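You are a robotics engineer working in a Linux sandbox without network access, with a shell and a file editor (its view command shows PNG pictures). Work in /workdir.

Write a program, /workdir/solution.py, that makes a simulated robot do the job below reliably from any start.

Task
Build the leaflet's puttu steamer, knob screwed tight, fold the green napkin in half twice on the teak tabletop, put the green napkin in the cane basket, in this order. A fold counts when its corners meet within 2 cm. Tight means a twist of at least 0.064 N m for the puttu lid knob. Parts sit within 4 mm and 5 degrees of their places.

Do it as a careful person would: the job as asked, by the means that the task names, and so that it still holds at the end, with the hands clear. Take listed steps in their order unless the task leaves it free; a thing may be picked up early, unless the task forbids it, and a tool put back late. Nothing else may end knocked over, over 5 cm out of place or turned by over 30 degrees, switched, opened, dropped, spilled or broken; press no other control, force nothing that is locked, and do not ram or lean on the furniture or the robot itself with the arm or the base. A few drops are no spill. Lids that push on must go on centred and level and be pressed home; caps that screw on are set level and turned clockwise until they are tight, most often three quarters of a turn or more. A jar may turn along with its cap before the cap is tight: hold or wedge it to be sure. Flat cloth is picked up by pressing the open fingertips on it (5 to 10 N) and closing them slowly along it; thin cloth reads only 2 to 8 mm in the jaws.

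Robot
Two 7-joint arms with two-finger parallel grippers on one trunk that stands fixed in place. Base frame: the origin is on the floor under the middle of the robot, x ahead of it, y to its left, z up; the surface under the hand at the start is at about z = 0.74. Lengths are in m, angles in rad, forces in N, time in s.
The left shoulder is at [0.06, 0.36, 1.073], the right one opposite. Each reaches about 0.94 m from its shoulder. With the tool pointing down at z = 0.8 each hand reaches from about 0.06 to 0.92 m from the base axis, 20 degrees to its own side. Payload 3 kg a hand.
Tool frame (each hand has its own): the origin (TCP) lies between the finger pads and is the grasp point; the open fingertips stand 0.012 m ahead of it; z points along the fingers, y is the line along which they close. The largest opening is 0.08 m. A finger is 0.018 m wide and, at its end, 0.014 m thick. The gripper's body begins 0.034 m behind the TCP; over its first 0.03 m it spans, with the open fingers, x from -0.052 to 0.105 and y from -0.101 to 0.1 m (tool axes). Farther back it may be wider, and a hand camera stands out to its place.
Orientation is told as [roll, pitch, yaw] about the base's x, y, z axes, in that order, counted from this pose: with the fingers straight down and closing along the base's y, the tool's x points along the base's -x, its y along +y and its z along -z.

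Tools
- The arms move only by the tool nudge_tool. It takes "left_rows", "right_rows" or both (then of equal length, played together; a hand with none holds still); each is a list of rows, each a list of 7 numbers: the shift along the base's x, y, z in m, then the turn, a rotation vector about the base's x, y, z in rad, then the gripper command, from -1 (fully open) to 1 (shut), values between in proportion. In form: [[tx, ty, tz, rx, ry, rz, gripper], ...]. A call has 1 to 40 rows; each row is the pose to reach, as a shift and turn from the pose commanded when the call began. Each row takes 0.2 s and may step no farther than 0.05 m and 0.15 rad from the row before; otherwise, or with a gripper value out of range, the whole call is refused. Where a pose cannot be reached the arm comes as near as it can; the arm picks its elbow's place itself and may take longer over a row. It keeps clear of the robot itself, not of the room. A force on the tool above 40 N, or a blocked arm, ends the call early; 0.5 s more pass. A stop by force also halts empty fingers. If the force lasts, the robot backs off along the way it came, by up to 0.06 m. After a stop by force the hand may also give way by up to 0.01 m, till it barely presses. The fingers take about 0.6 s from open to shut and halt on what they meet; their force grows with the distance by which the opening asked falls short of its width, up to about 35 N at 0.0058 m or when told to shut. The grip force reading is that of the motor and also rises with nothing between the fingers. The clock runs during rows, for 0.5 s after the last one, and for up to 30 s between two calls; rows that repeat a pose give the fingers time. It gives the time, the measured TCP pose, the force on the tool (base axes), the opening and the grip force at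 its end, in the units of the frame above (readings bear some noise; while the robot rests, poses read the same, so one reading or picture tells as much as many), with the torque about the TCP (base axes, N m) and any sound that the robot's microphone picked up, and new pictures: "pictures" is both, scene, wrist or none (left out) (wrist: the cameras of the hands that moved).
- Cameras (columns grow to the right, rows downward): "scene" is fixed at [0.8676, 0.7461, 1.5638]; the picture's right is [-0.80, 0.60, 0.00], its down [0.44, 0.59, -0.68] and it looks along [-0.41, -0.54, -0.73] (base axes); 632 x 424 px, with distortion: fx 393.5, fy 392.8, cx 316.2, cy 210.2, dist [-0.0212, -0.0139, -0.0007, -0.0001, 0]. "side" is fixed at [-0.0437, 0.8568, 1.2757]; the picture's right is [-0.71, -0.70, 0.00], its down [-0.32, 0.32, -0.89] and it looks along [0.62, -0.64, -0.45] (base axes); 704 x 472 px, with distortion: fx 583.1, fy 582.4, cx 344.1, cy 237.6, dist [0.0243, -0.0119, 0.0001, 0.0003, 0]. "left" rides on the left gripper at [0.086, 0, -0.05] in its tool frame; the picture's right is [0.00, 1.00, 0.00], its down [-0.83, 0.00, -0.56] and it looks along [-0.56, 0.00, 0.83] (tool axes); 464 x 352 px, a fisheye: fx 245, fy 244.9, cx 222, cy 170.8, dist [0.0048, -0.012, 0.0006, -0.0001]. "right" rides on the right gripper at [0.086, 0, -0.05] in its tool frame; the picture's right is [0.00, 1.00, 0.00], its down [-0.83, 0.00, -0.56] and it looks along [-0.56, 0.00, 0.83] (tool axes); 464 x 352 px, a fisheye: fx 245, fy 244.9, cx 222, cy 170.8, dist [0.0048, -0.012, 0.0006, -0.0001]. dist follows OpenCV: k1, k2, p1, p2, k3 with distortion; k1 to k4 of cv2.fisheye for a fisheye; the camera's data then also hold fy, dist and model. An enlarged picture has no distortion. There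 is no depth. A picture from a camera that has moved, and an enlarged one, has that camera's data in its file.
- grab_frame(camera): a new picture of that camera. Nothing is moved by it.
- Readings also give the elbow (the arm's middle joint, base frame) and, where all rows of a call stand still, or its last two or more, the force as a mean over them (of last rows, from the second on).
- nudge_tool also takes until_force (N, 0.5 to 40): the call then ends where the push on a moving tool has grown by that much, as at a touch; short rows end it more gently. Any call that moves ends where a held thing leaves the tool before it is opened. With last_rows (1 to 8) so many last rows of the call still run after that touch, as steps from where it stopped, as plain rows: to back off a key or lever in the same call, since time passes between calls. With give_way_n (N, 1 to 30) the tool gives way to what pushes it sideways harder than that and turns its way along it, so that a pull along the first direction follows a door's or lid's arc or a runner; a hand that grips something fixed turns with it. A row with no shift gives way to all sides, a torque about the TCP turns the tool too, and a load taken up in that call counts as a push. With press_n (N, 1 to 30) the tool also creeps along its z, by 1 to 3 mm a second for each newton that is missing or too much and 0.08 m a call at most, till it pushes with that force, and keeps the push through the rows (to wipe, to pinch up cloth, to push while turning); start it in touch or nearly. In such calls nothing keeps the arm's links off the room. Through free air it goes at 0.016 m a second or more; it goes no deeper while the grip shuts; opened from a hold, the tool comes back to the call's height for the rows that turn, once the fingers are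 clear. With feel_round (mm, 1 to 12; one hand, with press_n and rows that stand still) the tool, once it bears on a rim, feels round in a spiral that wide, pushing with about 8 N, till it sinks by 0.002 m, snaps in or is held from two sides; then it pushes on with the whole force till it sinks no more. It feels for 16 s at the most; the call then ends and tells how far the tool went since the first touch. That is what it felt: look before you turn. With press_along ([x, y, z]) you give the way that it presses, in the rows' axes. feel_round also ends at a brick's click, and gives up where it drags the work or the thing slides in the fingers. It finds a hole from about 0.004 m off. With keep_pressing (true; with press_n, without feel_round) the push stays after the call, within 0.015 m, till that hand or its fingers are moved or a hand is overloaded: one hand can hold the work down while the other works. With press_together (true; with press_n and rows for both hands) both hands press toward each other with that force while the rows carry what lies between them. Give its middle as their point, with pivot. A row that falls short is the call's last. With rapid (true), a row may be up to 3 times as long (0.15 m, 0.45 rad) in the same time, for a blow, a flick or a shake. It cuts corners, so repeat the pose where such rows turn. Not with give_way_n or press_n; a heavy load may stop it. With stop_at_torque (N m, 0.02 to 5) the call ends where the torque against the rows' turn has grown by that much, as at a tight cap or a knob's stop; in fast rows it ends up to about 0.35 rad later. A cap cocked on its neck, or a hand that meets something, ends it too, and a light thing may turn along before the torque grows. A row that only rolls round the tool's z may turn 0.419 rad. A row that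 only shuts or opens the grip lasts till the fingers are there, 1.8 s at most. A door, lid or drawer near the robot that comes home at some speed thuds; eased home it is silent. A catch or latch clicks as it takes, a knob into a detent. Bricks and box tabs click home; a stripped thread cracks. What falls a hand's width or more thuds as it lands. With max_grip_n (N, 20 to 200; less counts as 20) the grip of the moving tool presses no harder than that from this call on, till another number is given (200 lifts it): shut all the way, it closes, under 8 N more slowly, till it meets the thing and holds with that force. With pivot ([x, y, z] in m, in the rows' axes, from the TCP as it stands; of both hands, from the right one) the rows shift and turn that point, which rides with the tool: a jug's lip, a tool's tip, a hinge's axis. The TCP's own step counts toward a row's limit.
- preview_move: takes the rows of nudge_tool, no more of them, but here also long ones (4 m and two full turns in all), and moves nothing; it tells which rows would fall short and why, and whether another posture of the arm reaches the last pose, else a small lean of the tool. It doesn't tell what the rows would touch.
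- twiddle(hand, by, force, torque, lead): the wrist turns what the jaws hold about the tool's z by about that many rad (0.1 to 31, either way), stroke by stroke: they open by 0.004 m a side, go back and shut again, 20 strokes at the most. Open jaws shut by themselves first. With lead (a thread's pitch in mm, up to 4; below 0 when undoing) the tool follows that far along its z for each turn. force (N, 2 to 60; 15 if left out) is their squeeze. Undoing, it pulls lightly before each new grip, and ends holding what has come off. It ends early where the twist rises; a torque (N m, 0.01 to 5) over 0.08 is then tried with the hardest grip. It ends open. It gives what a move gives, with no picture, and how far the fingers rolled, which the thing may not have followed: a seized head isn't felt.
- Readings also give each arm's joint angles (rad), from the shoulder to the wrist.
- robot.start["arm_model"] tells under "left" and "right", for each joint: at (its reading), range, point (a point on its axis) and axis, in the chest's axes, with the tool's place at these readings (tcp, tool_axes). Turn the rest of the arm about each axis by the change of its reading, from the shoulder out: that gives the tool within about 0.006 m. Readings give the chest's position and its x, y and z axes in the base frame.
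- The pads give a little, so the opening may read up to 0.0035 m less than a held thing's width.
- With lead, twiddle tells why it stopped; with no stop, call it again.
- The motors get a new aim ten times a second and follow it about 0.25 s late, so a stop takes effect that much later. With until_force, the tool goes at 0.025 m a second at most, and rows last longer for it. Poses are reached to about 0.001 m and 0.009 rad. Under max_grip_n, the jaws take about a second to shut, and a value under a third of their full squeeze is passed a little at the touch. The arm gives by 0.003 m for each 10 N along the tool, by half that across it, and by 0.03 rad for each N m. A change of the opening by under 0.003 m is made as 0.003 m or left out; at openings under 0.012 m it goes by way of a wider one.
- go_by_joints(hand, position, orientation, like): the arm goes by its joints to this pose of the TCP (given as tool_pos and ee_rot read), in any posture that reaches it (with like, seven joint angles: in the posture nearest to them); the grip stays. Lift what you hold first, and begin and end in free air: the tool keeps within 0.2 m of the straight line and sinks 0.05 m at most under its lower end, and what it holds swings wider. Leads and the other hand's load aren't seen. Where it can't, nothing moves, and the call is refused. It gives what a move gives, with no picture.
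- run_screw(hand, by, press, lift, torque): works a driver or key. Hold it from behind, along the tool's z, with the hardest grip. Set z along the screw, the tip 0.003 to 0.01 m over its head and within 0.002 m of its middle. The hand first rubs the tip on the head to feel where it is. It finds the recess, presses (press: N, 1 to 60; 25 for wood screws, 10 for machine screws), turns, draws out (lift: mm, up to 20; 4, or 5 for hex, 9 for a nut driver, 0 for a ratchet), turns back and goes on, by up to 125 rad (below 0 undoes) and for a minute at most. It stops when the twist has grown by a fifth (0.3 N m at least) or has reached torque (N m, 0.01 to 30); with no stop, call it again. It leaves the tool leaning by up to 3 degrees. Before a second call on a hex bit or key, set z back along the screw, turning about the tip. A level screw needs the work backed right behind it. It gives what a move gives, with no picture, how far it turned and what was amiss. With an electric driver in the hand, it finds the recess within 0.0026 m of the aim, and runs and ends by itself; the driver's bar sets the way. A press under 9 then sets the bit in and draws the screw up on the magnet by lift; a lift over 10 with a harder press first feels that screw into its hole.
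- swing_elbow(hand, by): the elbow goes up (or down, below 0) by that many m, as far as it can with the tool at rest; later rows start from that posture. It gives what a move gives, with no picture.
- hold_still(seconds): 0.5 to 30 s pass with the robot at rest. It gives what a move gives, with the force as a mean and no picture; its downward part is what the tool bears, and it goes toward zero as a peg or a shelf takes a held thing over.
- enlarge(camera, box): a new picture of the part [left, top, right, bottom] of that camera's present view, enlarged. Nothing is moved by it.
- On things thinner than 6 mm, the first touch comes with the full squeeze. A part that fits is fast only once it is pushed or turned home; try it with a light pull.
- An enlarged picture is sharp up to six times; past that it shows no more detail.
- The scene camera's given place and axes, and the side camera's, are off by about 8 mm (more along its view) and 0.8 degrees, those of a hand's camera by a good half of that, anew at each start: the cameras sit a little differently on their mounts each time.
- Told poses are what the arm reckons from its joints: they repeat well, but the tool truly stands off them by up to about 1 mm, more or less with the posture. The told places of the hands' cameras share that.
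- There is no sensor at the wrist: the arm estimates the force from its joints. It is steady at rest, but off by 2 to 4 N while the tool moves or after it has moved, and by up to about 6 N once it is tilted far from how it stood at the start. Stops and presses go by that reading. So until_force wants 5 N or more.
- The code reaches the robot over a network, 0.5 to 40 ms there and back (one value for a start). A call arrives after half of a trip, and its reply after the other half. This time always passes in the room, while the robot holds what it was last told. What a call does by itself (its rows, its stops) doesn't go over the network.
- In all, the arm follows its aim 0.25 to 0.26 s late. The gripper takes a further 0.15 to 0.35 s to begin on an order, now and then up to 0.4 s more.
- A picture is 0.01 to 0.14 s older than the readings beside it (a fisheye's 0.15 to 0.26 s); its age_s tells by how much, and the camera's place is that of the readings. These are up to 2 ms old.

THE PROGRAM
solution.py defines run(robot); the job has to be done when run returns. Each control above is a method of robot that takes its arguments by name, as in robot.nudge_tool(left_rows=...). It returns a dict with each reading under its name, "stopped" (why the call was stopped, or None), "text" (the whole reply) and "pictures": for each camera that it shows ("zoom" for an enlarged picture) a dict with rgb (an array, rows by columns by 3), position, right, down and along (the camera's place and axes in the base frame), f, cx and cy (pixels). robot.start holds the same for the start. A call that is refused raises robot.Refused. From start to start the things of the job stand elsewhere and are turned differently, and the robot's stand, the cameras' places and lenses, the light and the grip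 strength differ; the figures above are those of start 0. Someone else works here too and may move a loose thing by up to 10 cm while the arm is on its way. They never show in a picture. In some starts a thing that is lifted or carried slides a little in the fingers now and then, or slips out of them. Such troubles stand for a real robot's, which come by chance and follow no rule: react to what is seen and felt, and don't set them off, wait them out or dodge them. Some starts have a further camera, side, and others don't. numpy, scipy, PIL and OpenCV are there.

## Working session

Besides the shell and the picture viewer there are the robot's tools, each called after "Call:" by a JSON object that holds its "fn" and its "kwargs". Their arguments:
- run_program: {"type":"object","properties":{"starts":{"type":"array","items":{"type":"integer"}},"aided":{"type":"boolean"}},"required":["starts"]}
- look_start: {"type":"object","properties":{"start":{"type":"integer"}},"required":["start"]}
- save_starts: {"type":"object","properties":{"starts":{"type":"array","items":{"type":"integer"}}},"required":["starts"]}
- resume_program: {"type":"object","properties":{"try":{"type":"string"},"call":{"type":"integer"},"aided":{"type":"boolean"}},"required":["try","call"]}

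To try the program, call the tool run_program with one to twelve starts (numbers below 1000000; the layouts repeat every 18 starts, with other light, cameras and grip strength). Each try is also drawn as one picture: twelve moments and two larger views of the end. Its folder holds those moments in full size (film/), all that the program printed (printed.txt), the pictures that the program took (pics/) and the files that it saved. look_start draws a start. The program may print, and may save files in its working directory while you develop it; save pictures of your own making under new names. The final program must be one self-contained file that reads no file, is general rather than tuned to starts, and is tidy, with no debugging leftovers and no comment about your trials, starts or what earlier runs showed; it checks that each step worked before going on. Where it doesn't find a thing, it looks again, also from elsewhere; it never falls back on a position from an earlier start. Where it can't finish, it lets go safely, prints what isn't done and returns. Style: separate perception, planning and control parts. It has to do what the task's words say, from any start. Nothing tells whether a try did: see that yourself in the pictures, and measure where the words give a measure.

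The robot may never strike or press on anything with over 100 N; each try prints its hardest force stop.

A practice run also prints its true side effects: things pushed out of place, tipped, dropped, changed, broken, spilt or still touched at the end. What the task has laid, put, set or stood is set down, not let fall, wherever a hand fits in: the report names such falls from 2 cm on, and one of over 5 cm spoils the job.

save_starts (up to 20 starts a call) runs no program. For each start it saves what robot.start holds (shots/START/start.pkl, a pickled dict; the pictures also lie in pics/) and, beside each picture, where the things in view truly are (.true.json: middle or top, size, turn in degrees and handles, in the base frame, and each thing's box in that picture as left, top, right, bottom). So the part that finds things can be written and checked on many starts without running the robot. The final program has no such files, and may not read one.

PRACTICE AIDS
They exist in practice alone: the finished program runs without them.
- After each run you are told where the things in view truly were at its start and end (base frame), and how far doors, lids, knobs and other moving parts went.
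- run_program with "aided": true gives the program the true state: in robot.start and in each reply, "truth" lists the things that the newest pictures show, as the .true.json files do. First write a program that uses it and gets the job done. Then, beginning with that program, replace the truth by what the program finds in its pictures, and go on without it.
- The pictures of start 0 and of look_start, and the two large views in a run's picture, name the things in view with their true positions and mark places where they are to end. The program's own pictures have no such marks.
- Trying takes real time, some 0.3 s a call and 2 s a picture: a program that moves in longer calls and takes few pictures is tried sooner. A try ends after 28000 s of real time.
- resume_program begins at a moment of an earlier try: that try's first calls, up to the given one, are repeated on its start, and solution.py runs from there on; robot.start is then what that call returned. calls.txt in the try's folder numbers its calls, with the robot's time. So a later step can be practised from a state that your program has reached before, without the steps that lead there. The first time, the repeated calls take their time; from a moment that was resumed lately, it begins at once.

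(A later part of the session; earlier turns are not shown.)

```bash
cd /workdir; mkdir -p tmp; python3 -c "
import pickle, json, cv2, numpy as np
ims=[]
for s in range(18):
    d=pickle.load(open(f'shots/{s}/start.pkl','rb'))
    p=d['pictures']
    print(s, list(p), p['scene']['rgb'].shape, p['scene']['position'], p['scene']['f'], p['left']['rgb'].shape, p['left']['f'], p['left'].get('model'), d['chest position'], d['chest axes'][0], d['left_tool_pos'], d['right_tool_pos'])
    im=cv2.resize(p['scene']['rgb'][:,:,::-1],(632,424)).copy()
    cv2.putText(im,str(s),(10,30),0,1,(0,0,255),2)
    ims.append(im)
for k in range(3):
    cv2.imwrite(f'tmp/sheet{k}.png',np.vstack([np.hstack(ims[6*k+2*r:6*k+2*r+2]) for r in range(3)]))
for s in range(18):
    seen={}
    for c in ['scene','side','left','right']:
        try: t=json.load(open(f'shots/{s}/pics/000_{c}.true.json'))
        except: continue
        for th in t['things']:
            seen.setdefault(th['name']+('T' if 'top' in th else ''),th)
    print('---',s)
    for n,th in seen.items():
        print('  ',n,{k:v for k,v in th.items() if k not in('name','box','tilt','corners')})
"
```

```text
0 ['scene', 'right', 'left', 'side'] (424, 632, 3) [0.8676 0.7461 1.5638] 393.5 (352, 464, 3) 245.0 fisheye [0.0001, 0.0001, 1.073] [1.0, 0.0004, 0.0] [0.5018, 0.4101, 1.0418] [0.6055, -0.1307, 1.0895]
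1 ['scene', 'right', 'left', 'side'] (424, 632, 3) [-0.0068  0.7962  1.6005] 507.9 (352, 464, 3) 245.0 fisheye [0.0001, 0.0002, 1.073] [1.0, 0.0, 0.0] [0.4109, 0.4566, 1.0768] [0.5218, 0.0652, 1.1242]
2 ['scene', 'right', 'left', 'side'] (424, 632, 3) [0.4285 0.6811 1.7812] 474.9 (352, 464, 3) 245.0 fisheye [-0.0, -0.0, 1.0731] [1.0, 0.0004, 0.0] [0.4678, 0.3763, 1.0757] [0.5113, -0.0762, 1.1274]
3 ['scene', 'right', 'left', 'side'] (424, 632, 3) [0.7248 0.9089 2.0112] 466.7 (352, 464, 3) 245.0 fisheye [0.0001, 0.0001, 1.0731] [1.0, 0.0004, 0.0] [0.4944, 0.3331, 1.0661] [0.6233, -0.1115, 1.064]
4 ['scene', 'right', 'left', 'side'] (424, 632, 3) [0.2554 0.9939 1.557 ] 456.8 (352, 464, 3) 245.0 fisheye [-0.0001, 0.0001, 1.0732] [1.0, 0.0, 0.0] [0.4352, 0.4262, 1.0885] [0.6251, -0.0281, 1.1195]
5 ['scene', 'right', 'left', 'side'] (424, 632, 3) [0.4397 0.9463 1.6892] 463.6 (352, 464, 3) 245.0 fisheye [0.0, 0.0001, 1.0729] [1.0, 0.0, 0.0] [0.3934, 0.4913, 1.0464] [0.6484, -0.0325, 1.0749]
6 ['scene', 'right', 'left', 'side'] (424, 632, 3) [0.2405 0.8002 1.5032] 402.9 (352, 464, 3) 245.0 fisheye [-0.0001, 0.0, 1.0731] [1.0, 0.0, 0.0] [0.4987, 0.3443, 1.0948] [0.658, -0.1322, 1.0774]
7 ['scene', 'right', 'left', 'side'] (424, 632, 3) [0.0652 0.9515 1.573 ] 524.8 (352, 464, 3) 245.0 fisheye [-0.0, 0.0001, 1.0729] [1.0, 0.0004, 0.0] [0.4129, 0.5102, 1.1149] [0.4076, 0.0503, 1.0854]
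8 ['scene', 'right', 'left', 'side'] (424, 632, 3) [0.4159 0.9126 1.7338] 375.0 (352, 464, 3) 245.0 fisheye [-0.0, 0.0002, 1.0729] [1.0, 0.0, 0.0] [0.2179, 0.7489, 1.0302] [0.5973, 0.0115, 1.0636]
9 ['scene', 'right', 'left', 'side'] (424, 632, 3) [0.3589 1.1498 1.9088] 563.8 (352, 464, 3) 245.0 fisheye [-0.0, -0.0, 1.0731] [1.0, 0.0004, 0.0] [0.3899, 0.3654, 1.1146] [0.5366, -0.0364, 1.0297]
10 ['scene', 'right', 'left', 'side'] (424, 632, 3) [0.349  0.8799 1.7708] 434.4 (352, 464, 3) 245.0 fisheye [0.0001, 0.0001, 1.0731] [1.0, 0.0, 0.0] [0.3572, 0.4933, 1.0627] [0.5307, 0.0941, 1.0832]
11 ['scene', 'right', 'left', 'side'] (424, 632, 3) [0.9247 0.8876 1.6181] 419.3 (352, 464, 3) 245.0 fisheye [0.0003, -0.0001, 1.0729] [1.0, 0.0004, 0.0] [0.4086, 0.4674, 1.1244] [0.4845, 0.0272, 1.0822]
12 ['scene', 'right', 'left', 'side'] (424, 632, 3) [ 0.7559 -0.5318  1.7121] 517.2 (352, 464, 3) 245.0 fisheye [0.0001, 0.0, 1.073] [1.0, 0.0, 0.0] [0.5171, 0.4087, 1.1058] [0.4086, -0.0333, 1.0634]
13 ['scene', 'right', 'left', 'side'] (424, 632, 3) [0.5    0.9641 1.5813] 418.3 (352, 464, 3) 245.0 fisheye [0.0001, 0.0, 1.073] [1.0, 0.0, 0.0] [0.3709, 0.3823, 1.0247] [0.5665, 0.0121, 1.035]
14 ['scene', 'right', 'left', 'side'] (424, 632, 3) [0.3182 1.3053 1.8474] 563.8 (352, 464, 3) 245.0 fisheye [-0.0001, -0.0, 1.0732] [1.0, 0.0, 0.0] [0.3745, 0.4364, 1.0353] [0.4834, 0.0414, 1.0296]
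15 ['scene', 'right', 'left', 'side'] (424, 632, 3) [0.0115 1.2692 1.7328] 563.8 (352, 464, 3) 245.0 fisheye [-0.0002, 0.0, 1.073] [1.0, 0.0004, 0.0] [0.4088, 0.4229, 1.1119] [0.4843, 0.0315, 1.1102]
16 ['scene', 'right', 'left', 'side'] (424, 632, 3) [-0.2855  1.5189  1.7825] 563.8 (352, 464, 3) 245.0 fisheye [-0.0, -0.0, 1.073] [1.0, 0.0, 0.0] [0.5114, 0.4669, 1.084] [0.6336, -0.0296, 1.0858]
17 ['scene', 'right', 'left', 'side'] (424, 632, 3) [0.0252 0.9698 1.517 ] 437.9 (352, 464, 3) 245.0 fisheye [0.0, 0.0001, 1.0728] [1.0, 0.0004, 0.0] [0.4127, 0.468, 1.0797] [0.4843, 0.0305, 1.0781]
--- 0
   puttu pot {'centre': [0.541, 0.308, 0.799], 'size': [0.115, 0.115, 0.098], 'yaw': -25.0, 'foot_top_z': [0.75, 0.848]}
   steam nozzle {'centre': [0.374, 0.277, 0.772], 'size': [0.08, 0.08, 0.044], 'yaw': 92.0, 'foot_top_z': [0.75, 0.794]}
   sieve disc {'centre': [0.659, 0.395, 0.764], 'size': [0.042, 0.042, 0.028], 'yaw': 101.0, 'foot_top_z': [0.75, 0.778]}
   puttu cup lid {'centre': [0.563, 0.477, 0.77], 'size': [0.09, 0.09, 0.04], 'yaw': -167.0, 'foot_top_z': [0.75, 0.79]}
   puttu cup {'centre': [0.405, 0.494, 0.781], 'size': [0.135, 0.086, 0.062], 'yaw': 59.0, 'foot_top_z': [0.75, 0.812]}
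   puttu lid knob {'centre': [0.397, 0.352, 0.759], 'size': [0.024, 0.024, 0.019], 'yaw': -100.0, 'foot_top_z': [0.75, 0.769]}
   green napkin {'centre': [0.493, -0.021, 0.764], 'top_z': 0.807, 'own_corners': [[0.524, -0.028, 0.741], [0.47, 0.065, 0.741], [0.427, 0.028, 0.757], [0.575, -0.16, 0.754]], 'lies_open': 0.18}
   teak tabletopT {'top': [0.685, 0.003, 0.74], 'size': [1.555, 0.78], 'yaw': -90.0}
   cane basketT {'top': [0.485, -0.307, 0.745], 'size': [0.23, 0.23], 'yaw': -97.0}
   yellow prep board {'centre': [0.497, 0.361, 0.745], 'size': [0.26, 0.34, 0.01], 'yaw': -88.0, 'foot_top_z': [0.74, 0.75]}
   puttu steamer leaflet {'centre': [0.845, 0.402, 0.873], 'size': [0.42, 0.193, 0.265], 'yaw': -75.0, 'foot_top_z': [0.74, 1.005]}
   cane basket {'centre': [0.485, -0.307, 0.757], 'size': [0.25, 0.25, 0.035], 'yaw': -97.0, 'foot_top_z': [0.74, 0.775]}
--- 1
   puttu pot {'centre': [0.554, 0.429, 0.799], 'size': [0.115, 0.115, 0.098], 'yaw': -33.0, 'foot_top_z': [0.75, 0.848]}
   steam nozzle {'centre': [0.418, 0.459, 0.772], 'size': [0.08, 0.08, 0.044], 'yaw': 89.0, 'foot_top_z': [0.75, 0.794]}
   sieve disc {'centre': [0.722, 0.517, 0.761], 'size': [0.042, 0.042, 0.028], 'yaw': 92.0, 'foot_top_z': [0.74, 0.783]}
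   puttu cup lid {'centre': [0.609, 0.65, 0.77], 'size': [0.09, 0.09, 0.04], 'yaw': -153.0, 'foot_top_z': [0.75, 0.79]}
   puttu cup {'centre': [0.465, 0.613, 0.781], 'size': [0.135, 0.086, 0.062], 'yaw': 179.0, 'foot_top_z': [0.75, 0.812]}
   puttu lid knob {'centre': [0.409, 0.549, 0.759], 'size': [0.024, 0.024, 0.019], 'yaw': 89.0, 'foot_top_z': [0.75, 0.769]}
   green napkin {'centre': [0.589, 0.264, 0.764], 'top_z': 0.816, 'own_corners': [[0.602, 0.25, 0.742], [0.609, 0.36, 0.741], [0.546, 0.336, 0.743], [0.598, 0.119, 0.747]], 'lies_open': 0.18}
   teak tabletopT {'top': [0.735, 0.203, 0.74], 'size': [1.555, 0.78], 'yaw': -90.0}
   cane basketT {'top': [0.511, -0.165, 0.745], 'size': [0.23, 0.23], 'yaw': -77.0}
   yellow prep board {'centre': [0.544, 0.537, 0.745], 'size': [0.26, 0.34, 0.01], 'yaw': -91.0, 'foot_top_z': [0.74, 0.75]}
   cane basket {'centre': [0.511, -0.165, 0.757], 'size': [0.25, 0.25, 0.035], 'yaw': -77.0, 'foot_top_z': [0.74, 0.775]}
--- 2
   puttu pot {'centre': [0.541, 0.332, 0.799], 'size': [0.115, 0.115, 0.098], 'yaw': -93.0, 'foot_top_z': [0.75, 0.848]}
   steam nozzle {'centre': [0.411, 0.259, 0.77], 'size': [0.08, 0.08, 0.044], 'yaw': -131.0, 'foot_top_z': [0.732, 0.808]}
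   sieve disc {'centre': [0.662, 0.271, 0.764], 'size': [0.042, 0.042, 0.028], 'yaw': -3.0, 'foot_top_z': [0.75, 0.778]}
   puttu cup lid {'centre': [0.65, 0.476, 0.77], 'size': [0.09, 0.09, 0.04], 'yaw': -144.0, 'foot_top_z': [0.75, 0.79]}
   puttu cup {'centre': [0.468, 0.471, 0.781], 'size': [0.135, 0.086, 0.062], 'yaw': 177.0, 'foot_top_z': [0.75, 0.812]}
   puttu lid knob {'centre': [0.695, 0.349, 0.759], 'size': [0.024, 0.024, 0.019], 'yaw': 121.0, 'foot_top_z': [0.75, 0.769]}
   green napkin {'centre': [0.605, 0.083, 0.763], 'top_z': 0.818, 'own_corners': [[0.636, 0.076, 0.74], [0.596, 0.179, 0.741], [0.554, 0.149, 0.754], [0.68, -0.015, 0.743]], 'lies_open': 0.2}
   teak tabletopT {'top': [0.735, 0.053, 0.74], 'size': [1.555, 0.78], 'yaw': -90.0}
   cane basketT {'top': [0.551, -0.253, 0.745], 'size': [0.23, 0.23], 'yaw': -101.0}
   yellow prep board {'centre': [0.544, 0.392, 0.745], 'size': [0.26, 0.34, 0.01], 'yaw': -93.0, 'foot_top_z': [0.74, 0.75]}
   cane basket {'centre': [0.551, -0.253, 0.757], 'size': [0.25, 0.25, 0.035], 'yaw': -101.0, 'foot_top_z': [0.74, 0.775]}
--- 3
   puttu pot {'centre': [0.482, 0.342, 0.799], 'size': [0.115, 0.115, 0.098], 'yaw': -89.0, 'foot_top_z': [0.75, 0.848]}
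   steam nozzle {'centre': [0.348, 0.291, 0.772], 'size': [0.08, 0.08, 0.044], 'yaw': -76.0, 'foot_top_z': [0.75, 0.794]}
   sieve disc {'centre': [0.622, 0.361, 0.764], 'size': [0.042, 0.042, 0.028], 'yaw': 5.0, 'foot_top_z': [0.75, 0.778]}
   puttu cup lid {'centre': [0.543, 0.541, 0.768], 'size': [0.09, 0.09, 0.04], 'yaw': 137.0, 'foot_top_z': [0.734, 0.803]}
   puttu cup {'centre': [0.367, 0.497, 0.781], 'size': [0.135, 0.086, 0.062], 'yaw': 173.0, 'foot_top_z': [0.75, 0.812]}
   puttu lid knob {'centre': [0.387, 0.388, 0.759], 'size': [0.024, 0.024, 0.019], 'yaw': 102.0, 'foot_top_z': [0.75, 0.769]}
   green napkin {'centre': [0.569, 0.015, 0.762], 'top_z': 0.811, 'own_corners': [[0.592, 0.004, 0.741], [0.597, 0.109, 0.741], [0.552, 0.096, 0.742], [0.497, -0.102, 0.741]], 'lies_open': 0.22}
   teak tabletopT {'top': [0.685, 0.053, 0.74], 'size': [1.555, 0.78], 'yaw': -90.0}
   cane basketT {'top': [0.53, -0.283, 0.745], 'size': [0.23, 0.23], 'yaw': -83.0}
   yellow prep board {'centre': [0.481, 0.402, 0.745], 'size': [0.26, 0.34, 0.01], 'yaw': -89.0, 'foot_top_z': [0.74, 0.75]}
   cane basket {'centre': [0.53, -0.283, 0.757], 'size': [0.25, 0.25, 0.035], 'yaw': -83.0, 'foot_top_z': [0.74, 0.775]}
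--- 4
   puttu pot {'centre': [0.436, 0.377, 0.799], 'size': [0.115, 0.115, 0.098], 'yaw': -89.0, 'foot_top_z': [0.75, 0.848]}
   steam nozzle {'centre': [0.293, 0.362, 0.772], 'size': [0.08, 0.08, 0.044], 'yaw': -133.0, 'foot_top_z': [0.75, 0.794]}
   sieve disc {'centre': [0.595, 0.319, 0.764], 'size': [0.042, 0.042, 0.028], 'yaw': 137.0, 'foot_top_z': [0.75, 0.778]}
   puttu cup lid {'centre': [0.579, 0.486, 0.77], 'size': [0.09, 0.09, 0.04], 'yaw': -108.0, 'foot_top_z': [0.75, 0.79]}
   puttu cup {'centre': [0.362, 0.573, 0.781], 'size': [0.135, 0.086, 0.062], 'yaw': 54.0, 'foot_top_z': [0.75, 0.812]}
   puttu lid knob {'centre': [0.3, 0.446, 0.759], 'size': [0.024, 0.024, 0.019], 'yaw': 91.0, 'foot_top_z': [0.75, 0.769]}
   green napkin {'centre': [0.431, 0.057, 0.762], 'top_z': 0.801, 'own_corners': [[0.456, 0.057, 0.741], [0.423, 0.158, 0.741], [0.382, 0.112, 0.771], [0.447, -0.089, 0.741]], 'lies_open': 0.23}
   teak tabletopT {'top': [0.635, 0.103, 0.74], 'size': [1.555, 0.78], 'yaw': -90.0}
   cane basketT {'top': [0.417, -0.27, 0.745], 'size': [0.23, 0.23], 'yaw': -77.0}
   yellow prep board {'centre': [0.435, 0.437, 0.745], 'size': [0.26, 0.34, 0.01], 'yaw': -89.0, 'foot_top_z': [0.74, 0.75]}
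   puttu steamer leaflet {'centre': [0.785, 0.503, 0.873], 'size': [0.42, 0.193, 0.265], 'yaw': -97.0, 'foot_top_z': [0.74, 1.005]}
--- 5
   puttu pot {'centre': [0.574, 0.43, 0.799], 'size': [0.115, 0.115, 0.098], 'yaw': 26.0, 'foot_top_z': [0.75, 0.848]}
   steam nozzle {'centre': [0.416, 0.428, 0.772], 'size': [0.08, 0.08, 0.044], 'yaw': 41.0, 'foot_top_z': [0.75, 0.794]}
   sieve disc {'centre': [0.715, 0.513, 0.764], 'size': [0.042, 0.042, 0.028], 'yaw': -10.0, 'foot_top_z': [0.75, 0.778]}
   puttu cup lid {'centre': [0.68, 0.638, 0.77], 'size': [0.09, 0.09, 0.04], 'yaw': -54.0, 'foot_top_z': [0.75, 0.79]}
   puttu cup {'centre': [0.506, 0.624, 0.781], 'size': [0.135, 0.086, 0.062], 'yaw': 25.0, 'foot_top_z': [0.75, 0.812]}
   puttu lid knob {'centre': [0.445, 0.526, 0.759], 'size': [0.024, 0.024, 0.019], 'yaw': 91.0, 'foot_top_z': [0.75, 0.769]}
   green napkin {'centre': [0.624, 0.117, 0.765], 'top_z': 0.806, 'own_corners': [[0.627, 0.113, 0.741], [0.631, 0.212, 0.741], [0.575, 0.182, 0.768], [0.641, -0.019, 0.797]], 'lies_open': 0.18}
   teak tabletopT {'top': [0.785, 0.153, 0.74], 'size': [1.555, 0.78], 'yaw': -90.0}
   cane basketT {'top': [0.651, -0.132, 0.745], 'size': [0.23, 0.23], 'yaw': -107.0}
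   cane basket {'centre': [0.651, -0.132, 0.757], 'size': [0.25, 0.25, 0.035], 'yaw': -107.0, 'foot_top_z': [0.74, 0.775]}
   yellow prep board {'centre': [0.58, 0.518, 0.745], 'size': [0.26, 0.34, 0.01], 'yaw': -89.0, 'foot_top_z': [0.74, 0.75]}
--- 6
   puttu pot {'centre': [0.529, 0.281, 0.799], 'size': [0.115, 0.115, 0.098], 'yaw': 168.0, 'foot_top_z': [0.75, 0.848]}
   steam nozzle {'centre': [0.344, 0.236, 0.772], 'size': [0.08, 0.08, 0.044], 'yaw': 178.0, 'foot_top_z': [0.75, 0.794]}
   sieve disc {'centre': [0.643, 0.299, 0.764], 'size': [0.042, 0.042, 0.028], 'yaw': 45.0, 'foot_top_z': [0.75, 0.778]}
   puttu cup lid {'centre': [0.604, 0.462, 0.77], 'size': [0.09, 0.09, 0.04], 'yaw': 48.0, 'foot_top_z': [0.75, 0.79]}
   puttu cup {'centre': [0.43, 0.474, 0.781], 'size': [0.135, 0.086, 0.062], 'yaw': -150.0, 'foot_top_z': [0.75, 0.812]}
   puttu lid knob {'centre': [0.367, 0.347, 0.759], 'size': [0.024, 0.024, 0.019], 'yaw': -88.0, 'foot_top_z': [0.75, 0.769]}
   green napkin {'centre': [0.537, -0.062, 0.766], 'top_z': 0.808, 'own_corners': [[0.569, -0.07, 0.74], [0.563, 0.037, 0.741], [0.505, 0.014, 0.749], [0.549, -0.2, 0.756]], 'lies_open': 0.22}
   teak tabletopT {'top': [0.685, 0.003, 0.74], 'size': [1.555, 0.78], 'yaw': -90.0}
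   cane basketT {'top': [0.482, -0.298, 0.745], 'size': [0.23, 0.23], 'yaw': -86.0}
   yellow prep board {'centre': [0.484, 0.35, 0.745], 'size': [0.26, 0.34, 0.01], 'yaw': -94.0, 'foot_top_z': [0.74, 0.75]}
   cane basket {'centre': [0.482, -0.298, 0.757], 'size': [0.25, 0.25, 0.035], 'yaw': -86.0, 'foot_top_z': [0.74, 0.775]}
--- 7
   puttu pot {'centre': [0.539, 0.467, 0.799], 'size': [0.115, 0.115, 0.098], 'yaw': 95.0, 'foot_top_z': [0.75, 0.848]}
   steam nozzle {'centre': [0.403, 0.416, 0.769], 'size': [0.08, 0.08, 0.044], 'yaw': 111.0, 'foot_top_z': [0.734, 0.805]}
   sieve disc {'centre': [0.542, 0.584, 0.764], 'size': [0.042, 0.042, 0.028], 'yaw': -88.0, 'foot_top_z': [0.75, 0.778]}
   puttu cup lid {'centre': [0.628, 0.636, 0.77], 'size': [0.09, 0.09, 0.04], 'yaw': 92.0, 'foot_top_z': [0.75, 0.79]}
   puttu cup {'centre': [0.484, 0.662, 0.781], 'size': [0.135, 0.086, 0.062], 'yaw': -1.0, 'foot_top_z': [0.75, 0.812]}
   puttu lid knob {'centre': [0.652, 0.565, 0.759], 'size': [0.024, 0.024, 0.019], 'yaw': 10.0, 'foot_top_z': [0.75, 0.769]}
   green napkin {'centre': [0.527, 0.17, 0.763], 'top_z': 0.824, 'own_corners': [[0.538, 0.153, 0.741], [0.572, 0.247, 0.741], [0.508, 0.251, 0.741], [0.486, 0.023, 0.778]], 'lies_open': 0.2}
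   teak tabletopT {'top': [0.735, 0.203, 0.74], 'size': [1.555, 0.78], 'yaw': -90.0}
   cane basketT {'top': [0.522, -0.086, 0.745], 'size': [0.23, 0.23], 'yaw': -80.0}
   cane basket {'centre': [0.522, -0.086, 0.757], 'size': [0.25, 0.25, 0.035], 'yaw': -80.0, 'foot_top_z': [0.74, 0.775]}
   yellow prep board {'centre': [0.536, 0.563, 0.745], 'size': [0.26, 0.34, 0.01], 'yaw': -88.0, 'foot_top_z': [0.74, 0.75]}
--- 8
   puttu pot {'centre': [0.539, 0.408, 0.799], 'size': [0.115, 0.115, 0.098], 'yaw': 170.0, 'foot_top_z': [0.75, 0.848]}
   steam nozzle {'centre': [0.406, 0.358, 0.77], 'size': [0.08, 0.08, 0.044], 'yaw': -66.0, 'foot_top_z': [0.733, 0.807]}
   sieve disc {'centre': [0.698, 0.37, 0.764], 'size': [0.042, 0.042, 0.028], 'yaw': -85.0, 'foot_top_z': [0.75, 0.778]}
   puttu cup lid {'centre': [0.602, 0.603, 0.77], 'size': [0.09, 0.09, 0.04], 'yaw': 164.0, 'foot_top_z': [0.75, 0.79]}
   puttu cup {'centre': [0.448, 0.68, 0.764], 'size': [0.135, 0.086, 0.062], 'yaw': 42.0, 'foot_top_z': [0.69, 0.838]}
   puttu lid knob {'centre': [0.757, 0.571, 0.749], 'size': [0.024, 0.024, 0.019], 'yaw': 129.0, 'foot_top_z': [0.74, 0.759]}
   green napkin {'centre': [0.622, 0.183, 0.762], 'top_z': 0.815, 'own_corners': [[0.646, 0.171, 0.741], [0.645, 0.279, 0.741], [0.575, 0.255, 0.759], [0.611, 0.043, 0.741]], 'lies_open': 0.21}
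   teak tabletopT {'top': [0.735, 0.153, 0.74], 'size': [1.555, 0.78], 'yaw': -90.0}
   cane basketT {'top': [0.519, -0.169, 0.745], 'size': [0.23, 0.23], 'yaw': -86.0}
   cane basket {'centre': [0.519, -0.169, 0.757], 'size': [0.25, 0.25, 0.035], 'yaw': -86.0, 'foot_top_z': [0.74, 0.775]}
--- 9
   puttu pot {'centre': [0.572, 0.367, 0.799], 'size': [0.115, 0.115, 0.098], 'yaw': 49.0, 'foot_top_z': [0.75, 0.848]}
   steam nozzle {'centre': [0.427, 0.366, 0.772], 'size': [0.08, 0.08, 0.044], 'yaw': 94.0, 'foot_top_z': [0.75, 0.794]}
   sieve disc {'centre': [0.71, 0.441, 0.764], 'size': [0.042, 0.042, 0.028], 'yaw': 108.0, 'foot_top_z': [0.75, 0.778]}
   puttu cup lid {'centre': [0.626, 0.566, 0.77], 'size': [0.09, 0.09, 0.04], 'yaw': -162.0, 'foot_top_z': [0.75, 0.79]}
   puttu cup {'centre': [0.486, 0.523, 0.781], 'size': [0.135, 0.086, 0.062], 'yaw': -176.0, 'foot_top_z': [0.75, 0.812]}
   puttu lid knob {'centre': [0.378, 0.434, 0.759], 'size': [0.024, 0.024, 0.019], 'yaw': -135.0, 'foot_top_z': [0.75, 0.769]}
   green napkin {'centre': [0.516, 0.071, 0.76], 'top_z': 0.801, 'own_corners': [[0.542, 0.069, 0.741], [0.518, 0.167, 0.741], [0.463, 0.123, 0.759], [0.549, -0.071, 0.741]], 'lies_open': 0.21}
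   teak tabletopT {'top': [0.735, 0.103, 0.74], 'size': [1.555, 0.78], 'yaw': -90.0}
   cane basketT {'top': [0.532, -0.24, 0.745], 'size': [0.23, 0.23], 'yaw': -88.0}
   cane basket {'centre': [0.532, -0.24, 0.757], 'size': [0.25, 0.25, 0.035], 'yaw': -88.0, 'foot_top_z': [0.74, 0.775]}
   yellow prep board {'centre': [0.546, 0.455, 0.745], 'size': [0.26, 0.34, 0.01], 'yaw': -86.0, 'foot_top_z': [0.74, 0.75]}
--- 10
   puttu pot {'centre': [0.513, 0.425, 0.797], 'size': [0.115, 0.115, 0.098], 'yaw': 69.0, 'foot_top_z': [0.733, 0.862]}
   steam nozzle {'centre': [0.353, 0.476, 0.772], 'size': [0.08, 0.08, 0.044], 'yaw': 92.0, 'foot_top_z': [0.75, 0.794]}
   sieve disc {'centre': [0.64, 0.482, 0.764], 'size': [0.042, 0.042, 0.028], 'yaw': 108.0, 'foot_top_z': [0.75, 0.778]}
   puttu cup lid {'centre': [0.557, 0.639, 0.77], 'size': [0.09, 0.09, 0.04], 'yaw': 67.0, 'foot_top_z': [0.75, 0.79]}
   puttu cup {'centre': [0.414, 0.642, 0.781], 'size': [0.135, 0.086, 0.062], 'yaw': -179.0, 'foot_top_z': [0.75, 0.812]}
   puttu lid knob {'centre': [0.36, 0.577, 0.759], 'size': [0.024, 0.024, 0.019], 'yaw': 91.0, 'foot_top_z': [0.75, 0.769]}
   green napkin {'centre': [0.558, 0.179, 0.764], 'top_z': 0.814, 'own_corners': [[0.585, 0.186, 0.74], [0.536, 0.279, 0.741], [0.504, 0.239, 0.763], [0.581, 0.06, 0.749]], 'lies_open': 0.18}
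   teak tabletopT {'top': [0.685, 0.203, 0.74], 'size': [1.555, 0.78], 'yaw': -90.0}
   cane basketT {'top': [0.444, -0.136, 0.745], 'size': [0.23, 0.23], 'yaw': -98.0}
   yellow prep board {'centre': [0.495, 0.568, 0.745], 'size': [0.26, 0.34, 0.01], 'yaw': -89.0, 'foot_top_z': [0.74, 0.75]}
   cane basket {'centre': [0.444, -0.136, 0.757], 'size': [0.25, 0.25, 0.035], 'yaw': -98.0, 'foot_top_z': [0.74, 0.775]}
--- 11
   puttu pot {'centre': [0.536, 0.422, 0.799], 'size': [0.115, 0.115, 0.098], 'yaw': -92.0, 'foot_top_z': [0.75, 0.848]}
   steam nozzle {'centre': [0.377, 0.369, 0.772], 'size': [0.08, 0.08, 0.044], 'yaw': -154.0, 'foot_top_z': [0.75, 0.794]}
   sieve disc {'centre': [0.696, 0.388, 0.764], 'size': [0.042, 0.042, 0.028], 'yaw': 109.0, 'foot_top_z': [0.75, 0.778]}
   puttu cup lid {'centre': [0.629, 0.564, 0.77], 'size': [0.09, 0.09, 0.04], 'yaw': 78.0, 'foot_top_z': [0.75, 0.79]}
   puttu cup {'centre': [0.49, 0.593, 0.781], 'size': [0.135, 0.086, 0.062], 'yaw': -117.0, 'foot_top_z': [0.75, 0.812]}
   puttu lid knob {'centre': [0.406, 0.48, 0.759], 'size': [0.024, 0.024, 0.019], 'yaw': -18.0, 'foot_top_z': [0.75, 0.769]}
   green napkin {'centre': [0.537, 0.09, 0.763], 'top_z': 0.81, 'own_corners': [[0.554, 0.08, 0.741], [0.578, 0.192, 0.741], [0.528, 0.176, 0.755], [0.504, -0.038, 0.745]], 'lies_open': 0.23}
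   teak tabletopT {'top': [0.735, 0.153, 0.74], 'size': [1.555, 0.78], 'yaw': -90.0}
   cane basketT {'top': [0.553, -0.131, 0.745], 'size': [0.23, 0.23], 'yaw': -89.0}
   cane basket {'centre': [0.553, -0.131, 0.757], 'size': [0.25, 0.25, 0.035], 'yaw': -89.0, 'foot_top_z': [0.74, 0.775]}
   yellow prep board {'centre': [0.538, 0.482, 0.745], 'size': [0.26, 0.34, 0.01], 'yaw': -92.0, 'foot_top_z': [0.74, 0.75]}
--- 12
   puttu pot {'centre': [0.471, 0.278, 0.799], 'size': [0.115, 0.115, 0.098], 'yaw': 174.0, 'foot_top_z': [0.75, 0.848]}
   steam nozzle {'centre': [0.28, 0.29, 0.772], 'size': [0.08, 0.08, 0.044], 'yaw': -165.0, 'foot_top_z': [0.75, 0.794]}
   sieve disc {'centre': [0.613, 0.263, 0.761], 'size': [0.042, 0.042, 0.028], 'yaw': -156.0, 'foot_top_z': [0.737, 0.786]}
   puttu cup lid {'centre': [0.592, 0.365, 0.77], 'size': [0.09, 0.09, 0.04], 'yaw': -89.0, 'foot_top_z': [0.75, 0.79]}
   puttu cup {'centre': [0.4, 0.495, 0.781], 'size': [0.135, 0.086, 0.062], 'yaw': -113.0, 'foot_top_z': [0.75, 0.812]}
   puttu lid knob {'centre': [0.264, 0.491, 0.754], 'size': [0.024, 0.024, 0.019], 'yaw': 38.0, 'foot_top_z': [0.737, 0.771]}
   green napkin {'centre': [0.526, 0.031, 0.764], 'top_z': 0.823, 'own_corners': [[0.553, 0.036, 0.741], [0.48, 0.116, 0.745], [0.478, 0.102, 0.751], [0.563, -0.119, 0.741]], 'lies_open': 0.23}
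   teak tabletopT {'top': [0.635, 0.053, 0.74], 'size': [1.555, 0.78], 'yaw': -90.0}
   cane basketT {'top': [0.431, -0.327, 0.745], 'size': [0.23, 0.23], 'yaw': -90.0}
   yellow prep board {'centre': [0.445, 0.402, 0.745], 'size': [0.26, 0.34, 0.01], 'yaw': -90.0, 'foot_top_z': [0.74, 0.75]}
   puttu steamer leaflet {'centre': [0.805, 0.445, 0.873], 'size': [0.42, 0.193, 0.265], 'yaw': -81.0, 'foot_top_z': [0.74, 1.005]}
   cane basket {'centre': [0.431, -0.327, 0.757], 'size': [0.25, 0.25, 0.035], 'yaw': -90.0, 'foot_top_z': [0.74, 0.775]}
--- 13
   puttu pot {'centre': [0.502, 0.342, 0.799], 'size': [0.115, 0.115, 0.098], 'yaw': 16.0, 'foot_top_z': [0.75, 0.848]}
   steam nozzle {'centre': [0.346, 0.318, 0.772], 'size': [0.08, 0.08, 0.044], 'yaw': -48.0, 'foot_top_z': [0.75, 0.794]}
   sieve disc {'centre': [0.624, 0.39, 0.764], 'size': [0.042, 0.042, 0.028], 'yaw': -156.0, 'foot_top_z': [0.75, 0.778]}
   puttu cup lid {'centre': [0.618, 0.549, 0.77], 'size': [0.09, 0.09, 0.04], 'yaw': -38.0, 'foot_top_z': [0.75, 0.79]}
   puttu cup {'centre': [0.325, 0.561, 0.781], 'size': [0.135, 0.086, 0.062], 'yaw': 98.0, 'foot_top_z': [0.75, 0.812]}
   puttu lid knob {'centre': [0.396, 0.593, 0.752], 'size': [0.024, 0.024, 0.019], 'yaw': 5.0, 'foot_top_z': [0.734, 0.769]}
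   green napkin {'centre': [0.551, 0.118, 0.766], 'top_z': 0.819, 'own_corners': [[0.583, 0.115, 0.741], [0.552, 0.223, 0.741], [0.504, 0.175, 0.768], [0.573, -0.035, 0.746]], 'lies_open': 0.19}
   teak tabletopT {'top': [0.685, 0.103, 0.74], 'size': [1.555, 0.78], 'yaw': -90.0}
   cane basketT {'top': [0.469, -0.217, 0.745], 'size': [0.23, 0.23], 'yaw': -103.0}
   yellow prep board {'centre': [0.496, 0.441, 0.745], 'size': [0.26, 0.34, 0.01], 'yaw': -88.0, 'foot_top_z': [0.74, 0.75]}
   cane basket {'centre': [0.469, -0.217, 0.757], 'size': [0.25, 0.25, 0.035], 'yaw': -103.0, 'foot_top_z': [0.74, 0.775]}
--- 14
   puttu pot {'centre': [0.531, 0.443, 0.799], 'size': [0.115, 0.115, 0.098], 'yaw': -88.0, 'foot_top_z': [0.75, 0.848]}
   steam nozzle {'centre': [0.378, 0.429, 0.77], 'size': [0.08, 0.08, 0.044], 'yaw': 105.0, 'foot_top_z': [0.734, 0.807]}
   sieve disc {'centre': [0.683, 0.507, 0.764], 'size': [0.042, 0.042, 0.028], 'yaw': 0.0, 'foot_top_z': [0.75, 0.778]}
   puttu cup lid {'centre': [0.672, 0.64, 0.77], 'size': [0.09, 0.09, 0.04], 'yaw': -57.0, 'foot_top_z': [0.75, 0.79]}
   puttu cup {'centre': [0.521, 0.69, 0.781], 'size': [0.135, 0.086, 0.062], 'yaw': 167.0, 'foot_top_z': [0.75, 0.812]}
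   puttu lid knob {'centre': [0.488, 0.551, 0.759], 'size': [0.024, 0.024, 0.019], 'yaw': -145.0, 'foot_top_z': [0.75, 0.769]}
   green napkin {'centre': [0.555, 0.138, 0.765], 'top_z': 0.82, 'own_corners': [[0.577, 0.115, 0.741], [0.576, 0.222, 0.741], [0.521, 0.215, 0.743], [0.493, -0.001, 0.741]], 'lies_open': 0.18}
   teak tabletopT {'top': [0.735, 0.203, 0.74], 'size': [1.555, 0.78], 'yaw': -90.0}
   cane basketT {'top': [0.591, -0.153, 0.745], 'size': [0.23, 0.23], 'yaw': -89.0}
   yellow prep board {'centre': [0.537, 0.563, 0.745], 'size': [0.26, 0.34, 0.01], 'yaw': -92.0, 'foot_top_z': [0.74, 0.75]}
   cane basket {'centre': [0.591, -0.153, 0.757], 'size': [0.25, 0.25, 0.035], 'yaw': -89.0, 'foot_top_z': [0.74, 0.775]}
--- 15
   puttu pot {'centre': [0.472, 0.388, 0.799], 'size': [0.115, 0.115, 0.098], 'yaw': 10.0, 'foot_top_z': [0.75, 0.848]}
   steam nozzle {'centre': [0.31, 0.431, 0.772], 'size': [0.08, 0.08, 0.044], 'yaw': -10.0, 'foot_top_z': [0.75, 0.794]}
   sieve disc {'centre': [0.597, 0.576, 0.764], 'size': [0.042, 0.042, 0.028], 'yaw': 146.0, 'foot_top_z': [0.75, 0.778]}
   puttu cup lid {'centre': [0.499, 0.593, 0.77], 'size': [0.09, 0.09, 0.04], 'yaw': 10.0, 'foot_top_z': [0.75, 0.79]}
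   puttu cup {'centre': [0.282, 0.604, 0.781], 'size': [0.135, 0.086, 0.062], 'yaw': 26.0, 'foot_top_z': [0.75, 0.812]}
   puttu lid knob {'centre': [0.519, 0.509, 0.759], 'size': [0.024, 0.024, 0.019], 'yaw': 87.0, 'foot_top_z': [0.75, 0.769]}
   green napkin {'centre': [0.551, 0.16, 0.759], 'top_z': 0.799, 'own_corners': [[0.571, 0.157, 0.741], [0.549, 0.264, 0.741], [0.488, 0.208, 0.754], [0.574, 0.016, 0.741]], 'lies_open': 0.23}
   teak tabletopT {'top': [0.635, 0.153, 0.74], 'size': [1.555, 0.78], 'yaw': -90.0}
   cane basketT {'top': [0.441, -0.157, 0.745], 'size': [0.23, 0.23], 'yaw': -58.0}
   yellow prep board {'centre': [0.445, 0.507, 0.745], 'size': [0.26, 0.34, 0.01], 'yaw': -80.0, 'foot_top_z': [0.74, 0.75]}
   cane basket {'centre': [0.441, -0.157, 0.757], 'size': [0.25, 0.25, 0.035], 'yaw': -58.0, 'foot_top_z': [0.74, 0.775]}
--- 16
   puttu pot {'centre': [0.469, 0.363, 0.799], 'size': [0.115, 0.115, 0.098], 'yaw': 178.0, 'foot_top_z': [0.75, 0.848]}
   steam nozzle {'centre': [0.337, 0.349, 0.772], 'size': [0.08, 0.08, 0.044], 'yaw': -133.0, 'foot_top_z': [0.75, 0.794]}
   sieve disc {'centre': [0.649, 0.443, 0.764], 'size': [0.042, 0.042, 0.028], 'yaw': 110.0, 'foot_top_z': [0.75, 0.778]}
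   puttu cup lid {'centre': [0.576, 0.571, 0.77], 'size': [0.09, 0.09, 0.04], 'yaw': 149.0, 'foot_top_z': [0.75, 0.79]}
   puttu cup {'centre': [0.404, 0.566, 0.781], 'size': [0.135, 0.086, 0.062], 'yaw': -74.0, 'foot_top_z': [0.75, 0.812]}
   puttu lid knob {'centre': [0.32, 0.468, 0.759], 'size': [0.024, 0.024, 0.019], 'yaw': -145.0, 'foot_top_z': [0.75, 0.769]}
   green napkin {'centre': [0.502, 0.124, 0.765], 'top_z': 0.816, 'own_corners': [[0.527, 0.111, 0.741], [0.502, 0.224, 0.741], [0.442, 0.183, 0.774], [0.534, -0.045, 0.743]], 'lies_open': 0.21}
   teak tabletopT {'top': [0.685, 0.103, 0.74], 'size': [1.555, 0.78], 'yaw': -90.0}
   cane basketT {'top': [0.502, -0.266, 0.745], 'size': [0.23, 0.23], 'yaw': -87.0}
   yellow prep board {'centre': [0.489, 0.456, 0.745], 'size': [0.26, 0.34, 0.01], 'yaw': -87.0, 'foot_top_z': [0.74, 0.75]}
   puttu steamer leaflet {'centre': [0.822, 0.495, 0.873], 'size': [0.42, 0.193, 0.265], 'yaw': -87.0, 'foot_top_z': [0.74, 1.005]}
   cane basket {'centre': [0.502, -0.266, 0.757], 'size': [0.25, 0.25, 0.035], 'yaw': -87.0, 'foot_top_z': [0.74, 0.775]}
--- 17
   puttu pot {'centre': [0.486, 0.387, 0.799], 'size': [0.115, 0.115, 0.098], 'yaw': 114.0, 'foot_top_z': [0.75, 0.848]}
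   steam nozzle {'centre': [0.317, 0.36, 0.769], 'size': [0.08, 0.08, 0.044], 'yaw': 177.0, 'foot_top_z': [0.737, 0.802]}
   sieve disc {'centre': [0.602, 0.468, 0.764], 'size': [0.042, 0.042, 0.028], 'yaw': 158.0, 'foot_top_z': [0.75, 0.778]}
   puttu cup lid {'centre': [0.555, 0.597, 0.77], 'size': [0.09, 0.09, 0.04], 'yaw': 130.0, 'foot_top_z': [0.75, 0.79]}
   puttu cup {'centre': [0.392, 0.681, 0.764], 'size': [0.135, 0.086, 0.062], 'yaw': 27.0, 'foot_top_z': [0.69, 0.838]}
   puttu lid knob {'centre': [0.281, 0.462, 0.759], 'size': [0.024, 0.024, 0.019], 'yaw': -101.0, 'foot_top_z': [0.75, 0.769]}
   green napkin {'centre': [0.512, 0.13, 0.758], 'top_z': 0.808, 'own_corners': [[0.518, 0.119, 0.744], [0.529, 0.221, 0.741], [0.464, 0.174, 0.745], [0.554, -0.022, 0.741]], 'lies_open': 0.26}
   teak tabletopT {'top': [0.635, 0.153, 0.74], 'size': [1.555, 0.78], 'yaw': -90.0}
   cane basketT {'top': [0.415, -0.217, 0.745], 'size': [0.23, 0.23], 'yaw': -89.0}
   yellow prep board {'centre': [0.445, 0.502, 0.745], 'size': [0.26, 0.34, 0.01], 'yaw': -90.0, 'foot_top_z': [0.74, 0.75]}
   cane basket {'centre': [0.415, -0.217, 0.757], 'size': [0.25, 0.25, 0.035], 'yaw': -89.0, 'foot_top_z': [0.74, 0.775]}
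   puttu steamer leaflet {'centre': [0.757, 0.585, 0.873], 'size': [0.42, 0.193, 0.265], 'yaw': -87.0, 'foot_top_z': [0.74, 1.005]}
```

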